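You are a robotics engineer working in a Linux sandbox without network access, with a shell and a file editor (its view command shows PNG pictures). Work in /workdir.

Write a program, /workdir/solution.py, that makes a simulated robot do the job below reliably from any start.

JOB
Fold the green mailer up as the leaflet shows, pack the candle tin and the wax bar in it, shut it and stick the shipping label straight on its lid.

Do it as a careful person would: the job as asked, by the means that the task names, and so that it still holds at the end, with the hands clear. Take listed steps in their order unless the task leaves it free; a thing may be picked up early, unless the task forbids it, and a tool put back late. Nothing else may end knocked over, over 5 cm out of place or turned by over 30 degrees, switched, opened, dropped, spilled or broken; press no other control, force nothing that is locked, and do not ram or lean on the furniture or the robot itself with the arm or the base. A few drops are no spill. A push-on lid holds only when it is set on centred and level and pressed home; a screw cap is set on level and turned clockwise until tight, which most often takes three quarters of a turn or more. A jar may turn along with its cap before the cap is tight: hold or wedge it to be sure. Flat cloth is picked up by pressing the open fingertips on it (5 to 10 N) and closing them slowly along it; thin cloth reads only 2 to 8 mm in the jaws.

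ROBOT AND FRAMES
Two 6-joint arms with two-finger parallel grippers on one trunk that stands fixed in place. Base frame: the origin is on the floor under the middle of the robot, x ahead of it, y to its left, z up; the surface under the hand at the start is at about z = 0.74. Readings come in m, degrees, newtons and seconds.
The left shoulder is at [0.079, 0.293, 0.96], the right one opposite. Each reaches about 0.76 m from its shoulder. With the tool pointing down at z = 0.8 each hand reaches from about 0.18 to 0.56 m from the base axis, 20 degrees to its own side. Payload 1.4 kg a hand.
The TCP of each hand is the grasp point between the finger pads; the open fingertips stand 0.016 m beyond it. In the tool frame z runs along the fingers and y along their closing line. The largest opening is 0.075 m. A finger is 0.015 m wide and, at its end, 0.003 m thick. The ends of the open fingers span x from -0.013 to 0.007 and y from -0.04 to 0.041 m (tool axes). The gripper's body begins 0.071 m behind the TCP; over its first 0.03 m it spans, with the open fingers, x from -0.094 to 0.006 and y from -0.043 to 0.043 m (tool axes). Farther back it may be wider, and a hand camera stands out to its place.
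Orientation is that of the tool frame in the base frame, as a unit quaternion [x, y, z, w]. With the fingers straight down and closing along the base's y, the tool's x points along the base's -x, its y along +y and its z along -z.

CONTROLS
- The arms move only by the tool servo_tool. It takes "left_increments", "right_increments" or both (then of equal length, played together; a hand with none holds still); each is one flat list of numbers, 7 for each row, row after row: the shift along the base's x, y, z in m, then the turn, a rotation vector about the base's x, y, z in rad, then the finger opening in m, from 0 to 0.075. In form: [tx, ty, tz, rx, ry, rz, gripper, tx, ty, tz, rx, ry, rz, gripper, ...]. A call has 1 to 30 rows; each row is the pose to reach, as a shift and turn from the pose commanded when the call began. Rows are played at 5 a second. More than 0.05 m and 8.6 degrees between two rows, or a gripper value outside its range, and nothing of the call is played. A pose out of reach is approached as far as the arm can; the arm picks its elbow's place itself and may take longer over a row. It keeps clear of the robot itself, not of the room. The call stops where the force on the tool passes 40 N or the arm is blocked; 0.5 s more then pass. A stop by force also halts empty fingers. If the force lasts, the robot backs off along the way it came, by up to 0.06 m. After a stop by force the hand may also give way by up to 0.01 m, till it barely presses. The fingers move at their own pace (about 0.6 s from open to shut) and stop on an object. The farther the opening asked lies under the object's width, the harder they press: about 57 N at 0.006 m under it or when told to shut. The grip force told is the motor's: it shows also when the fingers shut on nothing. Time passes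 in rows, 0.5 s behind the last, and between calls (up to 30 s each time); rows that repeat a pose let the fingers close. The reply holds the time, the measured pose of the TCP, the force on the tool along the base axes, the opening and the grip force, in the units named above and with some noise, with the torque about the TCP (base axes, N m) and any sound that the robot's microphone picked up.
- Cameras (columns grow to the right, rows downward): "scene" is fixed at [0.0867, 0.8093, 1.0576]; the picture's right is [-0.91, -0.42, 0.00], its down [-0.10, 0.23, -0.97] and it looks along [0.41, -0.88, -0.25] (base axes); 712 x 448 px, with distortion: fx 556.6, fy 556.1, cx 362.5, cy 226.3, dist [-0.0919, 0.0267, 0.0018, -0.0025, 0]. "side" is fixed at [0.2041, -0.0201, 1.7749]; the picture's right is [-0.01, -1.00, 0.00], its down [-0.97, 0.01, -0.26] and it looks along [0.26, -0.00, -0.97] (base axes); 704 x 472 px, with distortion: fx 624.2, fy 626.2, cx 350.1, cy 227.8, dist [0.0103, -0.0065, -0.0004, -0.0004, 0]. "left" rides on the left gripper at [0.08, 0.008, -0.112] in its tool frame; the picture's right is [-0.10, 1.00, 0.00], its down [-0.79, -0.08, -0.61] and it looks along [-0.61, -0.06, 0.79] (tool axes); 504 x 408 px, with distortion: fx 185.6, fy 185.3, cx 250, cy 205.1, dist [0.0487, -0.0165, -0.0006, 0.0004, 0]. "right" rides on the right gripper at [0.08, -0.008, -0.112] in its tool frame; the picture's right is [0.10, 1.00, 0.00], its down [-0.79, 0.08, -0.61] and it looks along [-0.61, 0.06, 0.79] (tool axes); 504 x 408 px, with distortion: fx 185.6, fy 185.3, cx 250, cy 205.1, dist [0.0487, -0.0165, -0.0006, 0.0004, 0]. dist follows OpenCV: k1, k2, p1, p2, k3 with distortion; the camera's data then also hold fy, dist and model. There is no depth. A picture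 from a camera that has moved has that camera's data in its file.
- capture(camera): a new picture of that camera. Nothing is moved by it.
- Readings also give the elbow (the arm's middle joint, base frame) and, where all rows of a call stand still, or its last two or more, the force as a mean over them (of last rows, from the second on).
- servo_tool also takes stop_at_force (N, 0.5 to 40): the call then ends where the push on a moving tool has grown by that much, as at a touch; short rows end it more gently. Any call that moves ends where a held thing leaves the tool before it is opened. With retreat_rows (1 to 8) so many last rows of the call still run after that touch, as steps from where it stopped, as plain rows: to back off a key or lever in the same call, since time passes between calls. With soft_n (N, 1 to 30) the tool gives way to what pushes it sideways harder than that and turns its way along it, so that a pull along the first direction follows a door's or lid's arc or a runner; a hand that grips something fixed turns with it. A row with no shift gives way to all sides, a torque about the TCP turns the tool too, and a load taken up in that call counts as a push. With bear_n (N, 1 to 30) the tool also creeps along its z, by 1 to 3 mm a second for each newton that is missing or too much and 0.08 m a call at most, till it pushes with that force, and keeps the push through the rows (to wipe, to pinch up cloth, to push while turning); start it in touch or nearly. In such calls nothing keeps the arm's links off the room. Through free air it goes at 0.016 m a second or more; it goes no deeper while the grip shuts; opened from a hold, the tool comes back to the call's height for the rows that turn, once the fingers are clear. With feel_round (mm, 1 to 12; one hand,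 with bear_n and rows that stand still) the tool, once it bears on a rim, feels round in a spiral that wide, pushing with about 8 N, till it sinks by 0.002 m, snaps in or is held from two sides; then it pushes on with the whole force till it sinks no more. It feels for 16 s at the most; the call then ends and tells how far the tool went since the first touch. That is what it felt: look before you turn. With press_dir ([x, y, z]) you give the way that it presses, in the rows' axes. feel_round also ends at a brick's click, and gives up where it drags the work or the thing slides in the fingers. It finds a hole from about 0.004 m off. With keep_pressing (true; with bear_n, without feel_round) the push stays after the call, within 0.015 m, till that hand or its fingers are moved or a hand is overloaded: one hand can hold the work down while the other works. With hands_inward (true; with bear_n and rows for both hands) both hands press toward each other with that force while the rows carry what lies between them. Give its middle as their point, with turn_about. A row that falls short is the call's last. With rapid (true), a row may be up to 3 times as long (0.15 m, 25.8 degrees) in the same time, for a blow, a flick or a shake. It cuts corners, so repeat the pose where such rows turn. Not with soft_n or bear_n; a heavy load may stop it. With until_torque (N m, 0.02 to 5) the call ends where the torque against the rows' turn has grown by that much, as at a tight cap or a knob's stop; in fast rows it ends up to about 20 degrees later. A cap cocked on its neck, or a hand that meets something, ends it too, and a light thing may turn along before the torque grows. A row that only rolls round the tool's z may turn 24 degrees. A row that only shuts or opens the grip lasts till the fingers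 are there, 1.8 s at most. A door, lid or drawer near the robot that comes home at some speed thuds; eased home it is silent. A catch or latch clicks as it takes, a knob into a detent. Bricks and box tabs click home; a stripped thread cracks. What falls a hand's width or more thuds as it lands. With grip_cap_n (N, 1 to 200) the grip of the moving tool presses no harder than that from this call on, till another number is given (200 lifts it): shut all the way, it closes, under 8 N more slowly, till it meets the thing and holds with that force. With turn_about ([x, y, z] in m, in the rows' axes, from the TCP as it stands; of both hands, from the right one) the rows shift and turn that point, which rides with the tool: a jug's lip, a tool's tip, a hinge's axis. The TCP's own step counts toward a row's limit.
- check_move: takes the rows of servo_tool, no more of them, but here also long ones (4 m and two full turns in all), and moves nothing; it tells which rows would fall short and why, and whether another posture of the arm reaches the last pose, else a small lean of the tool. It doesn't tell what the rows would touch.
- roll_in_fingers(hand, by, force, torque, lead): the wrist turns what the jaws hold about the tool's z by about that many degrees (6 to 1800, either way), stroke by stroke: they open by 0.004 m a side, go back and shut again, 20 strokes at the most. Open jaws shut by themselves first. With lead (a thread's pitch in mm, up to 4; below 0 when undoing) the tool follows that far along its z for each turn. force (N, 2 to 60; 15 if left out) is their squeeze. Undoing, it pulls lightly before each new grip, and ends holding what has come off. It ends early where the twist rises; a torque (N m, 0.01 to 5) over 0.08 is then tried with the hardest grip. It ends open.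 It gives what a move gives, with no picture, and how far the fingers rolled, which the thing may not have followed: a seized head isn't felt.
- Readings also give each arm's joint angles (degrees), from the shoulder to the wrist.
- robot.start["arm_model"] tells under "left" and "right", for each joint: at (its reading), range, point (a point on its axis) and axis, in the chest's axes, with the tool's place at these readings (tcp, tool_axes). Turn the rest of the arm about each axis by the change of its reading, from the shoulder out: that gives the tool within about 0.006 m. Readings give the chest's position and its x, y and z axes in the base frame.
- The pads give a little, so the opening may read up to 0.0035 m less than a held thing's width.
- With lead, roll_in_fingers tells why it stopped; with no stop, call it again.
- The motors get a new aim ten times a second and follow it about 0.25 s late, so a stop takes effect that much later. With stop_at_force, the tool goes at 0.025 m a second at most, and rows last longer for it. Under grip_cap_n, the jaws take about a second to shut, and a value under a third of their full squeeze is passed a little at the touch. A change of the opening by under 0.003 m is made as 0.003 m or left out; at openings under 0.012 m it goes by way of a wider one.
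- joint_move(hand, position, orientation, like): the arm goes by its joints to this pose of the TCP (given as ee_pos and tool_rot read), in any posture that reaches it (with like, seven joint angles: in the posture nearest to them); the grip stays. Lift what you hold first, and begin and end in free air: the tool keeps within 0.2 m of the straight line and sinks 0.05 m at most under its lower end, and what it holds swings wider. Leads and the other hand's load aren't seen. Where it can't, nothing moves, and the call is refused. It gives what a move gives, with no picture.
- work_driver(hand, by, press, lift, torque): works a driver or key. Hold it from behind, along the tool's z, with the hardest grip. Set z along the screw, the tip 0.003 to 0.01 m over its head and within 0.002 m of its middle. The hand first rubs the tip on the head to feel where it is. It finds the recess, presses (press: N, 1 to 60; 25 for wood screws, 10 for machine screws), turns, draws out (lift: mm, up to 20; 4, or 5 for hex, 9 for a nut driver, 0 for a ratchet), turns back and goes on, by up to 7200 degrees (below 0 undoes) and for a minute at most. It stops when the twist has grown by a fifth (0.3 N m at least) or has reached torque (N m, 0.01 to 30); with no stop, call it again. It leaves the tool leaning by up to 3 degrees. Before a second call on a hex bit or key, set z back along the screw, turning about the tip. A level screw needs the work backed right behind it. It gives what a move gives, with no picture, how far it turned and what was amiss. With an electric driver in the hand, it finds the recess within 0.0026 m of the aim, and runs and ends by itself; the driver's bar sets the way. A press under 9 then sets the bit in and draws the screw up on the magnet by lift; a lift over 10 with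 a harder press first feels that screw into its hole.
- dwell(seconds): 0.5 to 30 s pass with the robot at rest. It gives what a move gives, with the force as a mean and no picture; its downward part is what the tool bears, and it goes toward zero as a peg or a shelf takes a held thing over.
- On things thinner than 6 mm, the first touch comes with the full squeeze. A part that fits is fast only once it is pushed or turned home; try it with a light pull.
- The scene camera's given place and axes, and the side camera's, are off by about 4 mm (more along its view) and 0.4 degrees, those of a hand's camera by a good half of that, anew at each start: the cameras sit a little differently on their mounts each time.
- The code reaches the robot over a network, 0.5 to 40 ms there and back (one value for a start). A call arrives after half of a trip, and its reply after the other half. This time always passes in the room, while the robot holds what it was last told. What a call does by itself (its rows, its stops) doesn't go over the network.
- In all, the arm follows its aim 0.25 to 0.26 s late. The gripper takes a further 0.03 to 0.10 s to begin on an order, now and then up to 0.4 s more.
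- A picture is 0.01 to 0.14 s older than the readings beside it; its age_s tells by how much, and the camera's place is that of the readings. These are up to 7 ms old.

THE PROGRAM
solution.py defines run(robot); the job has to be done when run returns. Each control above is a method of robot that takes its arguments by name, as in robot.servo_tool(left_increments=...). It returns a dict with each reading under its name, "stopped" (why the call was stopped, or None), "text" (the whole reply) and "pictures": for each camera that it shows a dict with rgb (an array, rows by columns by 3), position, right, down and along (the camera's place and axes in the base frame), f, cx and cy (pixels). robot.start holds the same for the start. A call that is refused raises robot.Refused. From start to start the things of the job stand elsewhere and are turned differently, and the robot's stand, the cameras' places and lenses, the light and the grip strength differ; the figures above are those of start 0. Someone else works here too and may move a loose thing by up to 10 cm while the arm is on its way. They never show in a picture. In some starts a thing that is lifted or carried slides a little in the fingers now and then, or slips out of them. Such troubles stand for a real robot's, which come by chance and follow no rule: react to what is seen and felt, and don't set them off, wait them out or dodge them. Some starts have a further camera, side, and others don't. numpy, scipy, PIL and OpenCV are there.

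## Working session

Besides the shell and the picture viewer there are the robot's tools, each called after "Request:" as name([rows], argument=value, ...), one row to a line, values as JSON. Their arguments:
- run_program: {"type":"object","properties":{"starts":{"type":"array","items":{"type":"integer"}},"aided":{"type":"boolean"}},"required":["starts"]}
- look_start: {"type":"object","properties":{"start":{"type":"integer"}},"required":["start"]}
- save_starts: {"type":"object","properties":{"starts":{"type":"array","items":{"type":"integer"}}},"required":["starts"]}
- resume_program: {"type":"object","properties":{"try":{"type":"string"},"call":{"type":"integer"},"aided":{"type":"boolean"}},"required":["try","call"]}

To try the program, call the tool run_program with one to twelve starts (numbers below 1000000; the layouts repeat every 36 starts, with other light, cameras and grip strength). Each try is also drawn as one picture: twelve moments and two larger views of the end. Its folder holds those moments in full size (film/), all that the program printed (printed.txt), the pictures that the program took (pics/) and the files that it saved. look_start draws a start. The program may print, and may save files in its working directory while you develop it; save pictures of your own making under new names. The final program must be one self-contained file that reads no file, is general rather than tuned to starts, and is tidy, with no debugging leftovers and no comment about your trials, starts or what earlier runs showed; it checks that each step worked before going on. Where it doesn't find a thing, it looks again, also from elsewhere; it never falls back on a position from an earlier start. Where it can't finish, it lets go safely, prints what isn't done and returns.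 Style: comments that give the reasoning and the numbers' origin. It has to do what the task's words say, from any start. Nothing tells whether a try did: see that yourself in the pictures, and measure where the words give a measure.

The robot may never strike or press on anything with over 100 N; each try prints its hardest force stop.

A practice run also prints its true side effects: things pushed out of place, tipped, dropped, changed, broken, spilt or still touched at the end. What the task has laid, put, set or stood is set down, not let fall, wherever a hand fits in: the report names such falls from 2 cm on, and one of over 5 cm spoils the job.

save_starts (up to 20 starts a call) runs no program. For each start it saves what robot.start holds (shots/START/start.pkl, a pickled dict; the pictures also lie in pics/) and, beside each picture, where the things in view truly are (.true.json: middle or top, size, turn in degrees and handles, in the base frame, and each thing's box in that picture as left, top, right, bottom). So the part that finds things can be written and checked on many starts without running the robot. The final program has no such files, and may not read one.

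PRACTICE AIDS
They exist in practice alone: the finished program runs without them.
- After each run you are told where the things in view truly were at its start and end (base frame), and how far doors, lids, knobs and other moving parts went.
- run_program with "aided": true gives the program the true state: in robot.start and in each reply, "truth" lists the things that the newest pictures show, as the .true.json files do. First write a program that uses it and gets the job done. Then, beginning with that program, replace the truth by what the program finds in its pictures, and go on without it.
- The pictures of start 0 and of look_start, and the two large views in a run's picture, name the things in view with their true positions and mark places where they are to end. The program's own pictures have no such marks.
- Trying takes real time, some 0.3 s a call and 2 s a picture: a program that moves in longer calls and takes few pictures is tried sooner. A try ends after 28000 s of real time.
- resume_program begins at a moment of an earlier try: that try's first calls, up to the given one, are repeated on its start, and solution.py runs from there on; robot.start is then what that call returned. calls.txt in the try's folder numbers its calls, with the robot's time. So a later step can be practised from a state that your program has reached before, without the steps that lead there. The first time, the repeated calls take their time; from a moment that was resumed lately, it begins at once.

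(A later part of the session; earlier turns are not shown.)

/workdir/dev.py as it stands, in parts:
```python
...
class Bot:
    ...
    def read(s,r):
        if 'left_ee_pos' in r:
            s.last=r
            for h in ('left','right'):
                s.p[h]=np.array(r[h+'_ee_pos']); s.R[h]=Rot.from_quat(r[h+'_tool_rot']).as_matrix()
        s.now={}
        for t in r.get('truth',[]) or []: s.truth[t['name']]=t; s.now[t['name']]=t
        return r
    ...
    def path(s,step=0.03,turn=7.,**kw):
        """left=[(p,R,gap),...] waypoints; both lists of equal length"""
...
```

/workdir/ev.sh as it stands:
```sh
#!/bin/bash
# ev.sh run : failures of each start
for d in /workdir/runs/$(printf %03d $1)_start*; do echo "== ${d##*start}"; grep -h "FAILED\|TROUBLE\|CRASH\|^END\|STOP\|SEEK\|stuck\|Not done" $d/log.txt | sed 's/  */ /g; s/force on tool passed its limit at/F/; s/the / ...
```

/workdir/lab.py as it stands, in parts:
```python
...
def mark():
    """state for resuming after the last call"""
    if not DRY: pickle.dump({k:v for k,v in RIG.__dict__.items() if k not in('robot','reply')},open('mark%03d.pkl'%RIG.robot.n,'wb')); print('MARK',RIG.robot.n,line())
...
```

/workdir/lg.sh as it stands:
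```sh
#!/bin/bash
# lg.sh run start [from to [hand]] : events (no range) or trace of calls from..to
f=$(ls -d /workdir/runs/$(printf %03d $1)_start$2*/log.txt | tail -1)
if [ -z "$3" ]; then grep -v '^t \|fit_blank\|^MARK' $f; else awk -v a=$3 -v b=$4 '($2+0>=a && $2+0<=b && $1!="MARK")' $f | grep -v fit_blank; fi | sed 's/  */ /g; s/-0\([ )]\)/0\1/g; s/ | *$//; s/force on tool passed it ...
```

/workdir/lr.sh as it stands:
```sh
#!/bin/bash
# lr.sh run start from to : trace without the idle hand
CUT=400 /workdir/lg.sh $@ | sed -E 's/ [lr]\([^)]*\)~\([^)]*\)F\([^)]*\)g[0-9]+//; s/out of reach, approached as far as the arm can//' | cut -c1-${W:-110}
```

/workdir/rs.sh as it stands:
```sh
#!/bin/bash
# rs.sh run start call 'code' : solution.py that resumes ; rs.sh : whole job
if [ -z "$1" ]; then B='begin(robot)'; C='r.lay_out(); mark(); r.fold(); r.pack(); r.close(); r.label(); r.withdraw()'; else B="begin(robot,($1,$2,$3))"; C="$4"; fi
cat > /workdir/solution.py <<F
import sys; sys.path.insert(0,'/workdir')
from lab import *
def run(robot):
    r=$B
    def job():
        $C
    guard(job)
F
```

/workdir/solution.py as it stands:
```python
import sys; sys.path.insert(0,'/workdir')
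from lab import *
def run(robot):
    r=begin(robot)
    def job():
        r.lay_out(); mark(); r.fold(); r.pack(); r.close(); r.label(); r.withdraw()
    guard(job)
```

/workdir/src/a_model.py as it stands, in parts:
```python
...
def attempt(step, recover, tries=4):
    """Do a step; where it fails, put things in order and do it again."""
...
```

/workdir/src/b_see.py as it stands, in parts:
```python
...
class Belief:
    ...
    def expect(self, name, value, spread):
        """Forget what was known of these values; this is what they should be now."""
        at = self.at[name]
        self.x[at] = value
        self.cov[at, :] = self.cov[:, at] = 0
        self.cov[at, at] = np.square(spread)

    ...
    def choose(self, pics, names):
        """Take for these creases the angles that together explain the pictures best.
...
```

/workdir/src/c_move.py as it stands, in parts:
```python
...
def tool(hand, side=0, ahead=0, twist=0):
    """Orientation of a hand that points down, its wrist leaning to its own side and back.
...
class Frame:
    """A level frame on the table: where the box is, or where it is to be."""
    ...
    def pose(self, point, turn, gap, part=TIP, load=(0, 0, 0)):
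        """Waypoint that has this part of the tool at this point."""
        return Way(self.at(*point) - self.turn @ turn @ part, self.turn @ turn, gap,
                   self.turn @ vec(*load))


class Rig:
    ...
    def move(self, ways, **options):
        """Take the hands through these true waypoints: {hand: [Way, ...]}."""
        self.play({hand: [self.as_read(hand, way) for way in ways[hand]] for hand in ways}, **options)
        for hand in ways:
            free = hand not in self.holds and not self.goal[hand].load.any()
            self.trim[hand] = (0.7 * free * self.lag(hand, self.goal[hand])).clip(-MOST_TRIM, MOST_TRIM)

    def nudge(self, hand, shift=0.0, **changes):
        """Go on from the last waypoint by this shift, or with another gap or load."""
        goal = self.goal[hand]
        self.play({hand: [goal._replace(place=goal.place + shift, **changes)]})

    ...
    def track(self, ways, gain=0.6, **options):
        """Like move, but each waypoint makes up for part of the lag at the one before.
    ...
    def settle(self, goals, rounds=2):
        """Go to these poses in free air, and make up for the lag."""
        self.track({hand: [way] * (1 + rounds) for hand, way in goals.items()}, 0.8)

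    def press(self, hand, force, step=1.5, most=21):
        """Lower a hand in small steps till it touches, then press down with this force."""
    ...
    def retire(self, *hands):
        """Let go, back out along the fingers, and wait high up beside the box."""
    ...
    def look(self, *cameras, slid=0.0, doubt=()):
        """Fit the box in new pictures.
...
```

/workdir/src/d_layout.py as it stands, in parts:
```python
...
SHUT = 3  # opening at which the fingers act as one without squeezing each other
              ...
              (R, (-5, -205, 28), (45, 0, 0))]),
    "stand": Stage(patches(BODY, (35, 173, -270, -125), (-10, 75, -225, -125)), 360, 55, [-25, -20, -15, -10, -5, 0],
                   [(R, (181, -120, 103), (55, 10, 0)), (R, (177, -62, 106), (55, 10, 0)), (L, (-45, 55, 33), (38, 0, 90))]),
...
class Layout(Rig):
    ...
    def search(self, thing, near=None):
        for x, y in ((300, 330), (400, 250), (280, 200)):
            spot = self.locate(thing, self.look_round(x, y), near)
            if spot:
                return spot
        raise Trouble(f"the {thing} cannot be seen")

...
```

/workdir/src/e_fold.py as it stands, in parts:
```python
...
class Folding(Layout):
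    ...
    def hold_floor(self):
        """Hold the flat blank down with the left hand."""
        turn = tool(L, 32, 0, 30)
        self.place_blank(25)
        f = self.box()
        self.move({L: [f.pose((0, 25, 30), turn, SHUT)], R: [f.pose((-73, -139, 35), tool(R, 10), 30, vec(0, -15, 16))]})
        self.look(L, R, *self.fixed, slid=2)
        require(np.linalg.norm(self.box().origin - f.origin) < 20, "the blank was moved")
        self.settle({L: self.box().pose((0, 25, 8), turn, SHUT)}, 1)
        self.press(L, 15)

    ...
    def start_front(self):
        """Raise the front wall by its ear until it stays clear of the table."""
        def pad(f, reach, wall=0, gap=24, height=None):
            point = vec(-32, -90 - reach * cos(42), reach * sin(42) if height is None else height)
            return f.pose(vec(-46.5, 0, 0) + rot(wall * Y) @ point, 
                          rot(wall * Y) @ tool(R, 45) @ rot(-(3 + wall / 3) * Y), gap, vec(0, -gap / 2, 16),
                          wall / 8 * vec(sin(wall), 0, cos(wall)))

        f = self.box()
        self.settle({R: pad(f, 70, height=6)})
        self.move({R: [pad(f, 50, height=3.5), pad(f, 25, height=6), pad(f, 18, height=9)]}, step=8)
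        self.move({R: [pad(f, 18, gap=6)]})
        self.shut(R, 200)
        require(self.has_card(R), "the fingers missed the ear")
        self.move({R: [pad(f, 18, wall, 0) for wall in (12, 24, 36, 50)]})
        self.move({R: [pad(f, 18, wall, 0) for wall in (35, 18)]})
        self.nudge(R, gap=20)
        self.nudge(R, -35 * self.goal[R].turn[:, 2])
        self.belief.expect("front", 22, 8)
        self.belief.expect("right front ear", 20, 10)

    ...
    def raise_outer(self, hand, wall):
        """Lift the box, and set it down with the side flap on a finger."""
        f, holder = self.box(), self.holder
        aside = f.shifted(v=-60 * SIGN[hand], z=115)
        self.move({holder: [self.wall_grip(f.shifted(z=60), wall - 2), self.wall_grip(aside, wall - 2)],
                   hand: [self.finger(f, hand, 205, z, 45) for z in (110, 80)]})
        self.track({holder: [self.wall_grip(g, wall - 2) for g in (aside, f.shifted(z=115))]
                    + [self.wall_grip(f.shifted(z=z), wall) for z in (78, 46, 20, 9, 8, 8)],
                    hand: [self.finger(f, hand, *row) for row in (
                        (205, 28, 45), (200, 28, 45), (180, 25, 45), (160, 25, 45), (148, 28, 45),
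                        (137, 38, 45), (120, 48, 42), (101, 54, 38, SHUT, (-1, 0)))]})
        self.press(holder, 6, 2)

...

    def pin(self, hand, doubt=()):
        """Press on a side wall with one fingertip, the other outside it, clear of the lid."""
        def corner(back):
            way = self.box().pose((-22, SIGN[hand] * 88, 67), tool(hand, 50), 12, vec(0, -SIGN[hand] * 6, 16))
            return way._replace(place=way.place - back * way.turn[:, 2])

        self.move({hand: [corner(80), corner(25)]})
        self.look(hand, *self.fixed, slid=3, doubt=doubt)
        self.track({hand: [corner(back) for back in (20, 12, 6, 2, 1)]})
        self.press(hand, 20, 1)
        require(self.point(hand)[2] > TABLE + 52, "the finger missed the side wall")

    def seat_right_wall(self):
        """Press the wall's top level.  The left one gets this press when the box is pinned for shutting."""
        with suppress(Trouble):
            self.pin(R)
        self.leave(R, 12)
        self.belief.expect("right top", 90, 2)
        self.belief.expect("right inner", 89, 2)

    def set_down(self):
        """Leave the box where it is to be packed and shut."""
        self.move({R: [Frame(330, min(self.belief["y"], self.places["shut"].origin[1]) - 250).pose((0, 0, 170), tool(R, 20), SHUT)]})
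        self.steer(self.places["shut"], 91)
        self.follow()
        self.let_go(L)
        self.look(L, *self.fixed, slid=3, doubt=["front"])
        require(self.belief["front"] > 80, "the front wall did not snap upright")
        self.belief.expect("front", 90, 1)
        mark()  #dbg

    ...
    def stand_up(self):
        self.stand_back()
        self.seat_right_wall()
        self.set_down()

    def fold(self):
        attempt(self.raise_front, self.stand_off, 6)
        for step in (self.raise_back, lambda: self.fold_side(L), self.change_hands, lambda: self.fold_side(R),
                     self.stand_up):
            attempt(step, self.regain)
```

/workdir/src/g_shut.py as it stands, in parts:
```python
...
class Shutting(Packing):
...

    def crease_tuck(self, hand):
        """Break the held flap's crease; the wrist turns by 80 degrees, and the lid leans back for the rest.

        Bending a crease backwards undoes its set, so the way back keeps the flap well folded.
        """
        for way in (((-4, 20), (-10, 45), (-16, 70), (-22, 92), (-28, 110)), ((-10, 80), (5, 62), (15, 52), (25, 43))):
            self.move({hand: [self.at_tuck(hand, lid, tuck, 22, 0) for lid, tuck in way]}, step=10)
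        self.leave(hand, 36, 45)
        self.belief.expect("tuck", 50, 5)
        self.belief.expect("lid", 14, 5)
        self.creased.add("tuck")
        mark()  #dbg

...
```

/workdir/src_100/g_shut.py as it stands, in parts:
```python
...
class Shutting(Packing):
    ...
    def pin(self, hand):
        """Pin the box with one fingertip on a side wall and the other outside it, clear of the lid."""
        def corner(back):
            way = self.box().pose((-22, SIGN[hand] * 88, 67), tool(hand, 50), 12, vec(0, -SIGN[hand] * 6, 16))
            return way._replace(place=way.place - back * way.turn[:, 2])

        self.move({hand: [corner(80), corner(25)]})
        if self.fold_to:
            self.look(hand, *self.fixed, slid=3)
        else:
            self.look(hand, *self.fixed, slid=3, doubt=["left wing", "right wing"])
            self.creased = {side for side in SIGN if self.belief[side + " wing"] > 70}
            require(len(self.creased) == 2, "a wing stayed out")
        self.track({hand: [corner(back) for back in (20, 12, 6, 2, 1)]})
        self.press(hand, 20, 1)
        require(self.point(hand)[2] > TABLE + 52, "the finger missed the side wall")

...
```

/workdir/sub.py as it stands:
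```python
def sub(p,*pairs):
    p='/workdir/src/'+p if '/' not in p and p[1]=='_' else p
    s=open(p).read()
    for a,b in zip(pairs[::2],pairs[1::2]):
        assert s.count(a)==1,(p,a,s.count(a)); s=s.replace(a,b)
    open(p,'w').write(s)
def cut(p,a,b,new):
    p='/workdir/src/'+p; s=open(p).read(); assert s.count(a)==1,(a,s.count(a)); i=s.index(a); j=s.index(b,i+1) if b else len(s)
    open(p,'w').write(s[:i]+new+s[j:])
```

```bash
cd /workdir; CUT=120 ./ev.sh 101
```

```text
== 19
 STOP 129 prise_ear:89 (left hand): F 40 
 FAILED 129 arm was stopped (stopped in row 4 (left hand): force on tool passed its limit ('prise_ear', 89)
 STOP 175 prise_ear:92 (left hand): F 40 
 FAILED 175 arm was stopped (stopped in row 1 (left hand): force on tool passed its limit ('prise_ear', 92)
 FAILED 204 fingers missed ear ('require', 30)
 SEEK 215 (0 30 0 0 -0 -4)
 FAILED 234 fingers missed ear ('require', 30)
 SEEK 245 (5 30 -0 -0 -0 -6)
 FAILED 295 fingers missed ear ('require', 30)
 SEEK 306 (0 30 -0 -0 -0 -4)
 FAILED 355 fingers missed ear ('require', 30)
TROUBLE fingers missed ear
== 216
 STOP 209 sweep:266 (left hand): held thing left tool; commanded p
 STOP 318 sweep:266 (right hand): held thing left tool; commanded 
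 SEEK 357 (-10 0 0 0 0 -3)
 SEEK 459 (10 0 1 -1 1 -3)
 stuck 703 0.91 (1 2 0)
END 712 lab(-2 -17 64 0) lid=92 tuck=88 F=89 B=91 Lwing=90 Rwing=89
== 236
 STOP 251 latch:297 (left hand): held thing left tool; commanded p
 STOP 359 sweep:266 (right hand): held thing left tool; commanded 
 SEEK 597 (-15 -5 0 0 0 0)
 stuck 740 0.89 (3 -2 3)
END 749 lab(-1 -23 64 3) lid=92 tuck=88 F=89 B=91 Lwing=90 Rwing=89
== 237
 STOP 148 take_front:142 (right hand): held thing left tool; commanded 
 STOP 349 sweep:266 (right hand): held thing left tool; commanded 
 SEEK 385 (-10 10 0 0 0 -2)
 SEEK 587 (-10 0 1 -0 0 -3)
 stuck 733 0.89 (-3 1 0)
END 742 lab(-5 -18 64 0) lid=92 tuck=88 F=89 B=91 Lwing=89 Rwing=89
== 238
 FAILED 383 right hand found nothing to press on ('raise_outer', 260)
 STOP 534 sweep:266 (right hand): held thing left tool; commanded 
 SEEK 574 (-5 0 0 0 0 -6)
 stuck 954 0.9 (-1 1 0)
END 966 lab(-3 -18 64 0) lid=92 tuck=88 F=89 B=91 Lwing=94 Rwing=92
== 239
 FAILED 18 fingers missed wax bar ('require', 30)
 STOP 120 take_front:142 (right hand): held thing left tool; commanded 
 STOP 323 sweep:266 (right hand): held thing left tool; commanded 
 SEEK 367 (0 5 0 0 0 -6)
 SEEK 570 (-15 0 -0 1 -0 0)
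 stuck 714 0.91 (1 -1 0)
END 723 lab(-2 -21 64 0) lid=92 tuck=88 F=89 B=91 Lwing=92 Rwing=89
== 24
 STOP 94 take_front:142 (right hand): held thing left tool; commanded 
 STOP 199 sweep:266 (left hand): held thing left tool; commanded p
 SEEK 345 (15 -5 0 0 0 0)
 FAILED 345 back wall did not snap upright ('require', 30)
 SEEK 379 (0 0 0 0 0 -6)
 STOP 466 put_in:23 (left hand): held thing left tool; commanded p
 FAILED 466 arm was stopped (stopped in row 7 (left hand): held thing left tool; comma ('put_in', 23)
 STOP 539 crease_wing:18 (right hand): held thing left tool; commanded 
 SEEK 612 (-15 0 1 0 1 6)
 stuck 765 0.91 (2 -1 1)
END 780 lab(-0 -21 64 1) lid=92 tuck=88 F=89 B=91 Lwing=91 Rwing=96
== 241
 STOP 109 prise_ear:89 (left hand): F 40 
 FAILED 109 arm was stopped (stopped in row 7 (left hand): force on tool passed its limit ('prise_ear', 89)
 STOP 177 take_front:142 (right hand): held thing left tool; commanded 
 STOP 286 sweep:266 (left hand): held thing left tool; commanded p
 STOP 392 sweep:266 (right hand): held thing left tool; commanded 
 SEEK 431 (0 0 0 0 0 -5)
 stuck 784 0.91 (1 0 0)
END 793 lab(-2 -21 64 1) lid=92 tuck=88 F=89 B=91 Lwing=90 Rwing=92
== 244
 STOP 93 prise_ear:89 (left hand): F 40 
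 FAILED 93 arm was stopped (stopped in row 5 (left hand): force on tool passed its limit ('prise_ear', 89)
 FAILED 149 fingers missed ear ('require', 30)
 SEEK 160 (5 30 -0 0 -0 -6)
 FAILED 179 fingers missed ear ('require', 30)
 SEEK 190 (5 30 -0 -0 -0 -6)
 FAILED 239 fingers missed ear ('require', 30)
 SEEK 250 (5 30 -0 -0 -0 -6)
 FAILED 299 fingers missed ear ('require', 30)
 SEEK 310 (0 30 -0 0 -0 -6)
 FAILED 363 fingers missed ear ('require', 30)
TROUBLE fingers missed ear
== 245
 FAILED 220 right hand found nothing to press on ('raise_outer', 260)
 STOP 267 sweep:266 (left hand): held thing left tool; commanded p
 STOP 270 sweep:266 (left hand): held thing left tool; commanded p
 STOP 369 sweep:266 (right hand): held thing left tool; commanded 
 FAILED 479 fingers missed wax bar ('require', 30)
 stuck 776 0.91 (0 1 0)
END 785 lab(-0 -19 64 1) lid=92 tuck=88 F=89 B=91 Lwing=94 Rwing=92
== 246
 STOP 198 sweep:266 (left hand): held thing left tool; commanded p
 STOP 298 sweep:266 (right hand): held thing left tool; commanded 
 SEEK 542 (-15 0 1 -0 0 -6)
 stuck 689 0.9 (-2 0 0)
END 698 lab(-4 -20 64 1) lid=92 tuck=88 F=89 B=91 Lwing=94 Rwing=92
== 251
 STOP 175 take_front:142 (right hand): held thing left tool; commanded 
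 STOP 381 sweep:266 (right hand): held thing left tool; commanded 
 stuck 772 0.9 (1 0 2)
END 781 lab(-2 -20 64 2) lid=92 tuck=88 F=89 B=91 Lwing=92 Rwing=89
```

```bash
cd /workdir; F='s/~\([^)]*\)//g'; ./lr.sh 101 244 78 96 | sed -E "$F" | cut -c1-150; echo; ./lr.sh 101 244 128 150 | sed -E "$F" | cut -c1-150
```

```text
78 prise_ear:75 R(-77 -126 7)F(0 0 1)g30
79 prise_ear:75 R(-74 -124 6)F(0 1 1)g30
80 prise_ear:75 R(-75 -125 6)F(-1 -1 1)g30
81 prise_ear:76 R(-76 -125 5)F(0 -1 2)g30
82 prise_ear:76 R(-76 -125 4)F(-1 0 2)g30
83 prise_ear:76 R(-76 -125 3)F(-2 0 1)g30
84 prise_ear:76 R(-76 -125 2)F(-2 -1 2)g30
85 prise_ear:76 R(-75 -124 1)F(0 0 2)g30
86 prise_ear:76 R(-75 -125 0)F(0 -1 3)g30
87 prise_ear:76 R(-75 -125 0)F(1 -1 6)g30
88 prise_ear:76 R(-75 -125 0)F(2 0 10)g30
89 prise_ear:76 R(-75 -124 1)F(-1 -1 6)g30
90 prise_ear:79 L(-2 17 6)F(4 11 24)g4 | (386 -74 0 0 5)
91 prise_ear:79 L(-3 16 5)F(1 16 29)g4
92 prise_ear:88 R(-75 -123 0)F(3 -12 7)g32
 STOP 93 prise_ear:89 (left hand): F 40 
93 prise_ear:89 R(-74 -123 2)F(-1 -2 0)g31
 FAILED 93 the arm was stopped (stopped in row 5 (left hand): the force on the tool passed its limit ('prise_e
94 stand_off:175 L(-5 12 9)F(3 1 9)g20
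95 stand_off:175 L(-3 34 33)F(4 -2 -2)g20
96 stand_off:175 R(-73 -117 2)F(1 -1 3)g46

128 prise_ear:76 R(-73 -125 1)F(0 0 2)g29
129 prise_ear:76 R(-73 -124 0)F(-1 -1 4)g29
130 prise_ear:76 R(-73 -124 0)F(-1 -1 7)g29
131 prise_ear:76 R(-73 -124 1)F(4 -1 11)g29
132 prise_ear:79 L(-6 17 5)F(1 16 29)g3 | (385 -78 0 0 4)
133 prise_ear:82 L(-6 17 5)F(2 15 28)g3
134 prise_ear:82 L(-6 16 6)F(2 14 27)g3
135 prise_ear:79 L(-7 14 5)F(2 17 29)g3
136 prise_ear:88 R(-73 -123 0)F(-1 -14 9)g30
137 prise_ear:89 R(-70 -88 27)F(2 -1 -1)g30 | Rfe=76 (384 -81 0 0 4)
138 prise_ear:92 R(-69 -87 29)F(0 -2 -3)g30
139 prise_ear:92 R(-67 -87 33)F(0 -1 -3)g30 | Rfe=81
140 prise_ear:93 L(-6 14 7)F(3 1 23)g3
141 prise_ear:94 R(-69 -107 18)F(-4 -1 0)g29 | Rfe=45
142 prise_ear:95 R(-67 -126 30)F(1 0 -2)g29 | Rfe=42
 see 143 prise_ear:97 212 err(-2 -4 1 0 0 0) 
144 start_front:110 R(-81 -142 12)F(-1 2 1)g23
145 start_front:110 R(-80 -137 15)F(-2 0 2)g23
146 start_front:110 R(-81 -136 16)F(-2 1 1)g23
147 start_front:111 R(-82 -99 14)F(1 -2 -2)g23 | Rfe=101
148 start_front:112 R(-79 -104 13)F(-2 1 2)g7 | Rfe=76
149 start_front:113 R(-79 -104 13)F(-4 1 2)g0 | Rfe=64
 FAILED 149 the fingers missed the ear ('require', 30)
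150 stand_off:175 L(-6 12 10)F(-1 0 1)g18 | Rfe=62
```

```bash
cd /workdir; for s in 19 24 216 236 237 238 239 241 244 245 246 251; do echo -n "$s: "; grep -E "^t [0-9]+ prise_ear:(8[0-9]|9[0-9])" runs/101_start$s/log.txt | python3 -c "
import sys,re,numpy as np
o=[]
for l in sys.stdin:
    m=re.search(r' [lL]\(([^)]*)\)~\([^)]*\)F\(([^)]*)\)',l); ln=l.split()[2].split(':')[1]; e=re.search(r'Rfe=(\d+)',l)
    if m and int(ln)>=84: o.append('%s:%.0f%s'%(ln[1],np.linalg.norm([float(x) for x in m[2].split()]),'/'+e[1] if e else ''))
print(*o[:14])"; done; sed -n 76,98p src/e_fold.py
```

```text
19: 8:33 9:10 8:34 9:34/29 2:34/33 2:9/67
24: 8:33/2 9:32/28 2:32/30 2:32/37 2:33/44 3:20 4:20/20 5:20
216: 8:31 9:30/34 2:31/40 2:30/46 3:26/49 4:25/25 5:26/22
236: 8:32 9:31/26 2:33/31 2:33/38 2:33/46 3:27 4:25/22 5:26
237: 8:33 9:32/24 2:32/29 2:32/36 2:32/43 3:25/45 4:24/20 5:26
238: 8:31 9:30/32 2:30/36 2:29/44 3:24 4:22/25 5:24/20
239: 8:32 9:32/26 2:32/30 2:31/35 2:32/43 3:25/45 4:24/20 5:25
241: 8:31 9:7/6 8:33 9:32/29 2:33/36 2:31/43 3:28 4:27/25 5:27/20
244: 8:35 9:10 8:34 9:30/76 2:30 2:29/81 3:23 4:23/45 5:23/42
245: 8:32 9:32/35 2:32/42 3:26 4:27/19 5:27
246: 8:34 9:34/27 2:33/29 2:34/34 2:34/40 3:24 4:23/18 5:25
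251: 8:33 9:32/29 2:32/35 2:31/42 3:26 4:24/22 5:26/20
        self.press(R, 5, 1)
        start = self.goal[R]
        for most in (31, 34):  # the left hand backs the push, and has to stay under the 40 N stop
            self.play({L: [self.goal[L]._replace(place=self.goal[L].place - 9.5 * f.v, load=-15 * Z - 7 * f.v)]}, 3)
            for _ in range(4):
                if np.linalg.norm(self.force[L]) > most:
                    self.nudge(L, 1.5 * Z)

        def edge(angle, push, down=0):
            along = cos(angle) * f.v - sin(angle) * Z
            return start._replace(place=start.place + 42 * (f.v - along), load=push * along - down * Z)

        self.play({R: [edge(0, 17, 6)]}, step=6)
        self.play({R: [edge(angle, 17) for angle in (0, 3, 6, 10, 15, 20, 25, 30, 35, 40, 45, 50)]}, step=3)
        for _ in range(4):
            if self.read[R][0][2] - start.place[2] < 29:  # 45 degrees, which leaves about 20
                self.nudge(R, 4 * Z)
        self.nudge(L, 12 * f.v, load=-17 * Z)
        self.play({R: [edge(35, 8), edge(25, 0)]}, step=8)
        self.nudge(R, -18 * f.v + 15 * Z)
        self.belief.expect("right front ear", 15, 8)
        self.look(R, slid=5)
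        require(self.belief["right front ear"] > 12, "the ear stayed down")
```

```bash
cd /workdir; for s in 24 216 236 239 246; do echo "== $s"; grep -E "^t [0-9]+ (pin|seat|close_once)" runs/101_start$s/log.txt | grep -E "top=|in=|F\([-0-9]+ [-0-9]+ (1[4-9]|[23][0-9])\)" | sed -E 's/~\([^)]*\)//g; s/ [lr]\([^)]*\)F\([^)]*\)g[0-9]+//g' | cut -c1-110 | head -6;  grep -E "Ltop=9" runs/101_start$s/log.txt | tail -1 | sed -E 's/~\([^)]*\)//g' | cut -c1-130; done
```

```text
== 24
t 389 pin:384 R(-48 -97 68)F(-11 -12 14)g12 | 
t 593 pin:384 L(-37 93 63)F(0 8 24)g13 | 
t 645 close_once:154 R(-58 28 57)F(-3 -2 1)g64 | 
t 646 close_once:154 R(-68 1 100)F(4 3 0)g64 | 
t 198 sweep:266 L(-14 84 17)F(2 -1 3)g24 r(-71 -17 49)F(1 2 6)g3 | Lin=70 Ltop=94
== 216
t 366 pin:383 R(-27 -94 68)F(-2 -14 15)g12 | 
t 367 pin:384 R(-29 -93 68)F(0 -14 17)g12 | 
t 534 pin:384 L(-26 89 64)F(2 2 20)g12 | Ltop=94 Lin=86
t 584 close_once:154 R(-53 26 60)F(-3 -3 2)g64 | 
t 585 close_once:154 R(-63 -2 103)F(2 3 -2)g64 | 
t 534 pin:384 L(-26 89 64)F(2 2 20)g12 r(44 -11 175)F(-1 -1 4)g2 | Ltop=94 Lin=86
== 236
t 406 pin:383 R(-27 -93 70)F(-3 -14 15)g12 | Rwing=5 (405 75 -0 0 -2)
t 407 pin:383 R(-31 -92 70)F(-4 -15 18)g12 | Rwing=7
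t 408 pin:384 R(-31 -92 70)F(-4 -14 17)g12 | 
t 578 pin:384 L(-23 94 63)F(2 3 21)g13 | 
t 627 close_once:154 R(-52 29 58)F(-2 -2 2)g64 | 
t 628 close_once:154 R(-64 2 102)F(2 3 -2)g64 | 
t 248 sweep:266 L(-6 85 16)F(1 -2 2)g26 r(-65 -19 47)F(2 1 4)g2 | Lin=63 Ltop=99
== 239
t 375 pin:383 R(-31 -96 70)F(-3 -12 14)g13 | Rwing=3 (398 75 -0 0 -2)
t 376 pin:383 R(-32 -95 69)F(-3 -14 17)g14 | 
t 377 pin:384 R(-32 -96 69)F(-3 -14 17)g14 | Rwing=5
t 551 pin:384 L(-26 89 64)F(1 6 24)g13 | Ltop=94 Lin=86
t 602 close_once:154 R(-55 28 58)F(-3 -2 1)g64 | 
t 603 close_once:154 R(-67 0 100)F(3 4 -1)g64 | 
t 551 pin:384 L(-26 89 64)F(1 6 24)g13 r(39 -13 175)F(-1 -1 3)g2 | Ltop=94 Lin=86
== 246
t 347 pin:383 R(-26 -92 71)F(-5 -11 15)g12 | (369 78 -0 0 -18)
t 348 pin:384 R(-27 -91 71)F(-5 -14 16)g12 | 
t 523 pin:384 L(-28 91 65)F(3 5 22)g13 | 
t 575 close_once:154 R(-58 26 54)F(-4 -3 4)g64 | 
t 576 close_once:154 R(-73 4 98)F(2 4 -0)g64 | 
t 197 sweep:266 L(-15 86 16)F(-4 2 4)g25 r(-70 -29 40)F(-2 -3 10)g3 | Lin=65 Ltop=97
```

```bash
cd /workdir; for s in 216 236 239; do echo "== $s"; grep -E "EXTRA" runs/101_start$s/log.txt | grep -i "heard" | cut -c1-110; done; grep -E "^t [0-9]+ latch" runs/101_start216/log.txt | head -14 | sed -E 's/~\([^)]*\)//g; s/ [lr]\([^)]*\)F\([^)]*\)g[0-9]+//g' | cut -c1-110
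```

```text
== 216
  EXTRA 231 latch:301 {'heard': 'click'}
  EXTRA 329 latch:301 {'heard': 'click'}
== 236
  EXTRA 271 latch:301 {'heard': 'click'}
  EXTRA 370 latch:301 {'heard': 'click'}
== 239
  EXTRA 236 latch:301 {'heard': 'click'}
  EXTRA 337 latch:297 {'heard': 'click'}
t 212 latch:297 L(-7 92 23)F(6 -4 -5)g9 | Lout=90 Lin=111 Ltop=69 Lbe=90
t 213 latch:297 L(-5 93 26)F(4 -3 -2)g14 | Lin=106 Ltop=71 (395 11 0 0 -2)
t 214 latch:297 L(-5 91 26)F(3 -2 0)g9 | Lin=109
t 215 latch:301 L(-4 90 25)F(-3 1 8)g9 | 
t 216 latch:301 L(-4 91 25)F(-4 3 11)g9 | 
t 217 latch:301 L(-4 91 24)F(-2 1 15)g9 | 
t 218 latch:301 L(-4 91 24)F(-2 1 20)g9 | 
t 219 latch:301 L(-5 92 23)F(-1 0 25)g9 | 
t 220 latch:301 L(-6 92 22)F(-1 1 26)g9 | Lin=107 Ltop=73
t 221 latch:301 L(-7 93 21)F(2 -1 29)g9 | Lin=106 Ltop=75
t 222 latch:302 L(-6 93 9)F(4 -1 -3)g18 | Lin=101 Ltop=78
t 223 latch:297 L(-2 92 24)F(5 -3 -5)g9 | (393 14 2 1 -2)
t 224 latch:297 L(-2 93 27)F(-1 0 -3)g14 | 
t 225 latch:297 L(-1 92 27)F(1 -2 0)g9 | Lin=102
```

```bash
cd /workdir; F='s/~\([^)]*\)//g'; ./lr.sh 101 238 369 386 | sed -E "$F; s/ l\([^)]*\)F\([^)]*\)g[0-9]+//" | cut -c1-140 | awk 'NR<6||NR%3==0'; echo; ./lr.sh 101 245 207 221 | sed -E "$F; s/ l\([^)]*\)F\([^)]*\)g[0-9]+//" | cut -c1-140| awk 'NR<6||NR%3==0'; echo; ./lr.sh 101 24 333 346 | sed -E "$F" | cut -c1-140; ./lr.sh 101 24 463 470 | sed -E "$F" | cut -c1-140
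```

```text
369 raise_outer:255 L(-8 179 23)F(3 2 -1)g4 R(-61 -25 87)F(-1 -3 1)g2 | Lin=16 Ltop=21 F=
370 raise_outer:255 L(-25 153 26)F(4 1 -2)g4 R(-67 -27 65)F(0 0 1)g2 | Ltop=27 Lout=23 F=53
371 raise_outer:255 L(-23 137 36)F(-1 2 -2)g4 R(-68 -28 60)F(0 -2 2)g2 | Ltop=20 Lout=38 Lin
372 raise_outer:255 L(-20 117 47)F(-1 3 -2)g4 R(-69 -28 59)F(-2 -3 2)g2 | Ltop=10 Lout=62 Li
373 raise_outer:255 L(-18 98 53)F(0 2 -3)g4 R(-68 -28 59)F(3 -1 -2)g2 | Lfe=88 Lout=89 Lbe=8
374 raise_outer:260 R(-69 -27 58)F(3 -2 1)g2 | (396 -57 8 11 -4)
377 raise_outer:260 R(-70 -27 53)F(1 -1 4)g2 | (395 -55 6 7 -3)
380 raise_outer:260 R(-70 -27 47)F(0 -2 5)g2 | (395 -54 4 4 -3)
383 raise_outer:260 R(-71 -27 41)F(0 -2 3)g2 | Lfe=90 F=65 (395 -54 0 0 -3)
385 regain:183 L(-9 117 82)F(4 -1 -2)g20 | Lout=79 Lfe=84 Lbe=81 (395 -49 2 1 -2)

207 raise_outer:255 L(-24 148 26)F(4 2 -2)g2 R(-68 -31 70)F(-2 -2 1)g2 | Ltop=32 Lin=16 Lout
208 raise_outer:255 L(-24 134 38)F(5 2 -2)g2 R(-70 -31 59)F(-2 -2 2)g2 | Ltop=18 Lout=40 Lin=
209 raise_outer:255 L(-20 116 50)F(2 2 -1)g2 R(-71 -30 58)F(-4 -4 2)g2 | Ltop=13 Lout=61 Lin=
210 raise_outer:255 L(-20 97 54)F(0 2 -1)g2 R(-71 -30 58)F(-3 -3 0)g2 | Lfe=88 Lout=87 Lbe=8
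211 raise_outer:260 R(-71 -30 57)F(-2 -3 2)g2
212 raise_outer:260 R(-72 -30 56)F(-1 -2 3)g2 | (388 -44 8 7 -9)
215 raise_outer:260 R(-73 -31 52)F(0 -2 4)g2 | Lbe=89
218 raise_outer:260 R(-72 -31 46)F(0 -2 4)g2 | F=63
 FAILED 220 the right hand found nothing to press on ('raise_outer', 260)

333 stand_back:366 R(58 -55 54)F(9 -4 -1)g4 | (355 70 2 1 -25)
334 stand_back:367 L(-51 55 40)F(0 2 1)g3 | B=77 (351 71 0 0 -24)
335 stand_back:368 R(98 -143 109)F(2 0 -2)g4 | B=89 lid=1 (360 70 0 0 -21)
 chose 338 B 91>91/89 lid 0>0/1
 see 338 follow:41 299 B=94/89 err(-2 3 -1 0 -1 -1) 
339 pin:381 R(-37 -117 75)F(-1 -2 2)g12 | (363 70 0 0 -21)
 see 342 pin:382 420 err(-2 3 -1 0 -1 -1) 
343 pin:383 R(-26 -104 76)F(-1 -3 2)g12
344 pin:383 R(-28 -99 72)F(-2 -4 4)g12
345 pin:383 R(-26 -96 72)F(-4 -8 8)g12 | Rwing=2 (367 75 0 0 -19)
346 pin:383 R(-27 -93 71)F(-4 -10 12)g12
463 crease_wing:18 R(45 -104 114)F(7 -2 -2)g45 | Rwing=41
464 crease_wing:18 R(36 -87 114)F(5 -1 -1)g48 | Rwing=77
465 crease_wing:18 R(30 -72 117)F(-4 -2 0)g42 | Rwing=106
466 crease_wing:18 R(34 -58 118)F(-2 -2 0)g32 | Rwing=134
467 crease_wing:18 R(37 -54 118)F(-2 -1 2)g20 | Rwing=151
468 crease_wing:18 R(38 -52 117)F(-2 -2 2)g11 | Rwing=163
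469 crease_wing:20 R(40 -52 117)F(-2 -2 3)g6 | Rwing=172
470 crease_wing:21 R(40 -56 115)F(3 1 0)g32 | Rwing=147
```

```bash
cd /workdir; cat lr.sh; g() { awk -v a=$2 -v b=$3 '($1=="t"||$1=="see"||$1=="chose"||$1=="SEEK"||$1=="STOP")&&$2>=a&&$2<=b' runs/101_start$1/log.txt | sed -E 's/~\([^)]*\)//g' | cut -c1-150; }; g 24 331 345; g 24 463 469
```

```text
#!/bin/bash
# lr.sh run start from to : trace without the idle hand
CUT=400 /workdir/lg.sh $@ | sed -E 's/ [lr]\([^)]*\)~\([^)]*\)F\([^)]*\)g[0-9]+//; s/out of reach, approached as far as the arm can//' | cut -c1-${W:-110}
t 331 stand_back:361 l(-57 52 40)F(2 2 1)g3 R(104 -63 153)F(3 -1 -3)g2 | tuck=2 lid=30 (349 78 2 3 -25)
t 332 stand_back:361 l(-54 52 40)F(1 2 -1)g3 R(100 -62 129)F(-1 -1 3)g2 | lid=33 (341 84 0 0 -24)
t 333 stand_back:361 l(-55 51 40)F(2 1 0)g3 R(83 -64 91)F(-2 -2 2)g2 | lid=18
t 334 stand_back:361 l(-54 52 40)F(1 1 0)g3 R(75 -64 58)F(-2 -2 2)g2 | F=91 lid=13 B=63
t 335 stand_back:364 L(-58 51 42)F(-1 0 -2)g3 | B=65 (349 82 2 2 -27)
t 336 stand_back:366 l(-57 51 42)F(-4 3 -0)g3 R(63 -61 56)F(6 -3 -4)g2 | B=75 (341 84 2 1 -29)
t 337 stand_back:366 l(-56 51 42)F(-3 3 -0)g3 R(64 -61 56)F(7 -4 -3)g2 | (337 86 2 1 -29)
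t 338 stand_back:366 l(-56 52 42)F(-5 3 -0)g3 R(64 -60 56)F(8 -4 -3)g2 | (333 86 2 1 -30)
t 339 stand_back:366 l(-56 51 42)F(-3 4 0)g3 R(63 -61 55)F(9 -6 -1)g2 | 
t 340 stand_back:366 l(-55 51 42)F(-4 6 0)g3 R(63 -61 55)F(8 -9 1)g3 | (330 89 2 1 -30)
t 341 stand_back:367 L(-53 51 41)F(-2 4 2)g3 r(64 -60 55)F(6 -5 0)g2 | (326 90 0 1 -29)
t 342 stand_back:368 l(-54 53 40)F(-1 0 -1)g3 R(93 -147 109)F(1 0 -2)g2 | (341 84 0 0 -26)
  SEEK 345 (15 -5 0 0 0 0)
  chose 345 B 91>91/76 lid 0>0/nan
  see 345 follow:41 413  err(-6 1 -0 -0 -0 -0) 
t 463 take_up:238 L(76 379 16)F(2 0 -1)g39 | 
t 464 take_up:238 L(78 379 37)F(1 0 -2)g39 | 
t 465 pick:15 L(81 379 106)F(-0 -0 -3)g39 | 
  STOP 466 put_in:23 (left hand): held thing left tool; commanded p
t 466 put_in:23 L(9 292 116)F(-1 0 -1)g16 | 
t 467 lift_clear:60 L(9 292 116)F(-1 0 -1)g45 | 
t 468 lift_clear:60 L(-3 275 145)F(1 0 -3)g45 | 
t 469 lift_clear:60 L(-4 275 160)F(1 1 -2)g45 | 
```

```bash
cd /workdir; sed -i 's/_start\$2\*/_start$2/' lg.sh; cat lg.sh | head -5; cat > /tmp/e.py <<'EOF'
import sys; sys.path.insert(0,'/workdir')
from sub import *
s=open('/workdir/src/e_fold.py').read()
i=s.index('    def pin(self, hand, doubt=()):'); j=s.index('    def seat_right_wall(self):'); pin=s[i:j]
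cut('e_fold.py','    def pin(self, hand, doubt=()):','    def set_down(self):','''    def stand_by(self):
        """Take the right hand out of the left one's way."""
        y = min(self.belief["y"], self.places["shut"].origin[1]) - 250
        self.move({R: [Frame(330, y).pose((0, 0, 170), tool(R, 20), SHUT)]})

''')
sub('g_shut.py','    def crease_tuck(self, hand):',pin.replace('Press on a side wall with one fingertip, the other outside it, clear of the lid','Pin the box with one fingertip on a side wall and the other outside it, clear of the lid')+'    def crease_tuck(self, hand):')
sub('d_layout.py',', (-10, 75, -225, -125)), 360','), 360')
sub('e_fold.py','''        self.move({R: [Frame(330, min(self.belief["y"], self.places["shut"].origin[1]) - 250).pose((0, 0, 170), tool(R, 20), SHUT)]})
''','''        self.stand_by()
''',
'''        self.seat_right_wall()
''','',
'''    def fold(self):
''','''    def seat_wall(self, hand):
        """Press a side wall's top level; the click leaves its inner edge 2 mm high."""
        def over(z):
            return self.box().pose((-18, SIGN[hand] * 89, z), tool(hand, -8, 30, 90), SHUT)

        with suppress(Trouble):
            self.move({hand: [over(150), over(110)]})
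            self.look(hand, *self.fixed, slid=2)
            self.track({hand: [over(z) for z in (90, 78, 74)]})
            self.press(hand, 18)
            self.belief.expect(hand + " top", 92, 3)
            self.belief.expect(hand + " inner", 87, 3)
        self.nudge(hand, load=0 * Z)
        self.nudge(hand, 80 * Z)

    def fold(self):
''',
'''            attempt(step, self.regain)
''','''            attempt(step, self.regain)
        self.retire(L)
        self.seat_wall(R)
        self.stand_by()
        self.seat_wall(L)
        mark()  #dbg
''',
'self.press(holder, 6, 2)','self.press(holder, 6, 2, 40)',
'for most in (31, 34):','for most in (28, 30):','load=-15 * Z - 7 * f.v)]}, 3)','load=-12 * Z - 7 * f.v)]}, 3)',
'''        f = self.box()
        self.settle({R: pad(f, 70, height=6)})
        self.move({R: [pad(f, 50, height=3.5), pad(f, 25, height=6), pad(f, 18, height=9)]}, step=8)
        self.move({R: [pad(f, 18, gap=6)]})
''','''        f, ear = self.box(), self.belief["right front ear"]
        wide = max(24, 5 + 60 * sin(min(ear, 90)))  # the upper finger passes over the ear's edge
        self.settle({R: pad(70, wide, height=6)})
        self.move({R: [pad(50, wide, height=3.5), pad(25, wide, height=6), pad(18, wide, height=9)]}, step=8)
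        self.move({R: [pad(18, 6)]}, step=7)
''',
'def pad(f, reach, wall=0, gap=24, height=None):','def pad(reach, gap, wall=0, height=None):',
'rot(wall * Y) @ point, \n','rot(wall * Y) @ point,\n',
'[pad(f, 18, wall, 0) for wall in (12, 24, 36, 50)]','[pad(18, 0, wall) for wall in (12, 24, 36, 50)]',
'[pad(f, 18, wall, 0) for wall in (35, 18)]','[pad(18, 0, wall) for wall in (35, 18)]',
'self.belief.expect("right front ear", 20, 10)','self.belief.expect("right front ear", min(ear, 45), 10)',
'''        self.look(R, slid=5)
''','''        self.look(R, slid=5, doubt=["right front ear"])
''','self.belief.expect("right front ear", 15, 8)','self.belief.expect("right front ear", 18, 8)')
EOF
python3 /tmp/e.py; WHO=1 OMP_NUM_THREADS=1 python3 t_plan.py f "[19,25,30,33]" 2>&1 | sed 's/.*shoves//' | cut -c1-200; grep MARK runs/101_start244/log.txt runs/101_start19/log.txt runs/101_start24/log.txt| cut -d: -f2,3 | tr '\n' ' '
```

```text
#!/bin/bash
# lg.sh run start [from to [hand]] : events (no range) or trace of calls from..to
f=$(ls -d /workdir/runs/$(printf %03d $1)_start$2/log.txt | tail -1)
if [ -z "$3" ]; then grep -v '^t \|fit_blank\|^MARK' $f; else awk -v a=$3 -v b=$4 '($2+0>=a && $2+0<=b && $1!="MARK")' $f | grep -v fit_blank; fi | sed 's/  */ /g; s/-0\([ )]\)/0\1/g; s/ | *$//; s/force on tool passed its limit at/F/; s/^t //' | cut -c1-${CUT:-150}
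 1 w(308 245)>(566 332) (45, 58) take_label:-7br('hand', (90, 0, -122))l:39
 0 (40, 70) view_lid:-2jl lay_label:-2jl withdraw:-2jl
 0 (20, 70) 
 0 (15, 70) 
MARK 28 lay_out:350 MARK 62 job:6 MARK 143 prise_ear:99 MARK 28 lay_out:350 MARK 98 job:6 MARK 10 lay_out:350 MARK 39 job:6 MARK 76 prise_ear:99 MARK 90 take_front:134 MARK 103 raise_front:164 MARK 129 raise_back:220 MARK 147 fold_ear:242 MARK 165 fold_ear:242 MARK 186 roll:268 MARK 209 latch:311 MARK 222 change_hands:345 MARK 240 fold_ear:242 MARK 275 fold_ear:242 MARK 299 roll:268 MARK 320 latch:311 MARK 405 set_down:404 MARK 449 pack_one:53 MARK 516 pack_one:53 MARK 577 crease_wings:135 MARK 597 crease_tuck:61 MARK 608 crease_lid:78 MARK 652 close_once:160 
```

```bash
cd /workdir; ./rs.sh 101 244 143 'r.start_front(); r.take_front(80); r.nudge(L, load=0*Z); r.nudge(L, 25*Z+10*r.box().v); r.follow(L,R,*r.fixed); Job.raise_front=lambda s:0; r.fold()'
```

```text
(no output)
```

Request:
resume_program(try="101_start244", call=143, aided=true)

```text
start 244: the program ran to its end; ended at 498 s after 308 calls; force stops 1, the hardest at 40 N; side effects: none; picture: runs/102_start244/film.png
truly, at the start (base frame, m): green mailer middle [0.408, -0.121, 0.741], turned -86.0 degrees; candle tin middle [0.355, 0.308, 0.75], turned -101.0 degrees; green mailer inside top [0.412, -0.12, 0.743], turned -86.0 degrees; wax bar middle [0.644, 0.167, 0.749], turned -142.0 degrees; shipping label middle [0.564, -0.4, 0.815], turned -80.0 degrees; green mailer front wall middle [0.33, -0.127, 0.741], turned to 0.0 degrees (shut 90.0, open 0.0); green mailer left inner wall middle [0.393, 0.073, 0.741], turned to -0.0 degrees (shut 90.0, open 0.0); green mailer right front ear middle [0.34, -0.236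, 0.741], turned to -0.0 degrees (shut 90.0, open 0.0); green mailer left wall top middle [0.396, 0.039, 0.741], turned to -0.0 degrees (shut 90.0, open 0.0); green mailer left front ear middle [0.323, -0.017, 0.741], turned to -0.0 degrees (shut 90.0, open 0.0); green mailer right outer wall middle [0.417, -0.245, 0.741], turned to -0.0 degrees (shut 90.0, open 0.0); green mailer left outer wall middle [0.398, 0.004, 0.741], turned to -0.0 degrees (shut 90.0, open 0.0); green mailer right wall top middle [0.42, -0.28, 0.741], turned to -0.0 degrees (shut 90.0, open 0.0); green mailer back wall middle [0.486, -0.115, 0.741], turned to -0.0 degrees (shut 90.0, open 0.0); green mailer right back ear middle [0.492, -0.225, 0.741], turned to 0.0 degrees (shut 90.0, open 0.0); green mailer right inner wall middle [0.422, -0.314, 0.741], turned to -0.0 degrees (shut 90.0, open 0.0)
truly, at the end (base frame, m): green mailer middle [0.449, -0.007, 0.742], turned -89.0 degrees; candle tin middle [0.355, 0.308, 0.75], turned -101.0 degrees; green mailer inside top [0.453, -0.007, 0.743], turned -89.0 degrees; wax bar middle [0.505, 0.274, 0.749], turned -180.0 degrees; shipping label middle [0.564, -0.4, 0.815], turned -80.0 degrees; green mailer left lid wing middle [0.488, 0.098, 0.848], turned to 1.2 degrees (shut 90.0, open 0.0); green mailer left wall top middle [0.448, 0.083, 0.804], turned to 95.0 degrees (shut 90.0, open 0.0); green mailer tuck flap middle [0.482, -0.007, 0.921], turned to 0.1 degrees (shut 90.0, open 0.0); green mailer lid middle [0.49, -0.007, 0.849], turned to 5.8 degrees (shut 90.0, open 0.0); green mailer left inner wall middle [0.448, 0.079, 0.773], turned to 85.0 degrees (shut 90.0, open 0.0); green mailer left outer wall middle [0.448, 0.086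, 0.773], turned to 89.6 degrees (shut 90.0, open 0.0); green mailer front wall middle [0.402, -0.008, 0.773], turned to 90.6 degrees (shut 90.0, open 0.0); green mailer back wall middle [0.495, -0.007, 0.773], turned to 90.5 degrees (shut 90.0, open 0.0); green mailer right wall top middle [0.449, -0.097, 0.804], turned to 94.9 degrees (shut 90.0, open 0.0); green mailer right lid wing middle [0.49, -0.112, 0.848], turned to 1.4 degrees (shut 90.0, open 0.0); green mailer right inner wall middle [0.449, -0.094, 0.773], turned to 84.4 degrees (shut 90.0, open 0.0)
truly, parts that move: green mailer front wall turns from 90 (shut) to 0 (open) degrees: 0 at the start, -26.4 to 107.2 on the way, 90.6 at the end; green mailer left inner wall turns from 90 (shut) to 0 (open) degrees: -0 at the start, -0 to 110 on the way, 85 at the end; green mailer right front ear turns from 90 (shut) to 0 (open) degrees: -0 at the start, -0 to 141.2 on the way, 89.4 at the end; green mailer left wall top turns from 90 (shut) to 0 (open) degrees: -0 at the start, -0 to 100.7 on the way, 95 at the end; green mailer left front ear turns from 90 (shut) to 0 (open) degrees: -0 at the start, -0.8 to 150.4 on the way, 89.4 at the end; green mailer right outer wall turns from 90 (shut) to 0 (open) degrees: -0 at the start, -13.5 to 90.4 on the way, 89.6 at the end; green mailer left outer wall turns from 90 (shut) to 0 (open) degrees: -0 at the start, -0 to 90.3 on the way, 89.6 at the end; green mailer right wall top turns from 90 (shut) to 0 (open) degrees: -0 at the start, -0 to 98.5 on the way, 94.9 at the end
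```

```bash
cd /workdir; CUT=120 ./ev.sh 102; cat > build.py <<'EOF'
import glob,ast
t=''.join(l for f in sorted(glob.glob('/workdir/src/*.py')) for l in open(f) if not l.rstrip().endswith('#dbg'))
ast.parse(t); open('/workdir/solution.py','w').write(t)
print(len(t.splitlines()),'lines',len(t),'bytes; long:',[(i+1,len(l)) for i,l in enumerate(t.splitlines()) if len(l)>120], 'trailing:',[i+1 for i,l in enumerate(t.splitlines()) if l!=l.rstrip()])
import re,collections
names=collections.Counter(re.findall(r'\w+',t))
print('unused:',[n for n in set(re.findall(r'def (\w+)',t))|set(re.findall(r'^([A-Z_]+) =',t,re.M))|set(re.findall(r'import (\w+)',t)) if names[n]<2])
print('prints:',[l.strip()[:60] for l in t.splitlines() if 'print(' in l])
EOF
python3 build.py; python3 -m pyflakes solution.py 2>&1 | head -5
```

```text
== 244
 STOP 161 take_front:143 (right hand): held thing left tool; commanded 
 STOP 361 sweep:267 (right hand): held thing left tool; commanded 
 SEEK 400 (0 0 0 0 0 -4)
END 451 lab(108 -395 75 9) lid=6 tuck=0 F=91 B=90 Lwing=1 Rwing=1
2006 lines 100417 bytes; long: [(831, 121), (903, 123), (905, 124), (915, 125), (917, 121), (1069, 121), (1282, 121), (1719, 126)] trailing: []
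unused: ['on_plane', 'numpy', 'run', '__getitem__']
prints: ['print(f"Not done: {\', \'.join(list(steps)[done:])}, because {']
python3.13: No module named pyflakes
```

```bash
cd /workdir; for n in 831 903 905 915 917 1069 1282 1719; do sed -n ${n}p solution.py; done; grep -n -A5 "def on_plane" src/b_see.py; grep -l on_plane *.py | head -3
```

```text
                trim[hand] = (trim[hand] + (*lag[:2], np.clip((self.force[hand][2] - force) / 8, -1.5, 2))).clip(-18, 18)
                  [(R, (-79, -134, 14), (45, 4, -3)), (R, (-43, -97, 42), (45, -20, -20)), (L, (0, 25, 30), (32, 0, 30))]),
                  [(R, (116, -46, 117), (37, -7, 91)), (R, (-60, -45, 33), (38, 22, 90)), (L, (155, 50, 20), (45, 0, 45))]),
                   [(R, (181, -120, 103), (55, 10, 0)), (R, (177, -62, 106), (55, 10, 0)), (L, (-45, 55, 33), (38, 0, 90))]),
                  [(L, (45, 120, 120), (55, 0, 90)), (R, (45, -120, 120), (55, 0, 90)), (R, (45, -15, 176), (32, 0, 90)),
        cost = np.linalg.norm(places - start, axis=1) + 8 * np.clip(short, 0, None).sum(0) + (places[:, 0] - 500).clip(0)
        self.move({L: [f.pose((0, 25, 30), turn, SHUT)], R: [f.pose((-73, -139, 35), tool(R, 10), 30, vec(0, -15, 16))]})
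        self.track({hand: [self.at_wing(hand, wing, gap, off=4) for wing, gap in ((150, 32), (120, 44), (90, 50), (60, 50))]})
43:    def on_plane(self, pixels, height):
44-        rays = self.rays(pixels)
45-        return self.eye + rays * (height - self.eye[2]) / rays[..., 2:]
46-
47-    @staticmethod
48-    def sample(image, pixels):
solution.py
```

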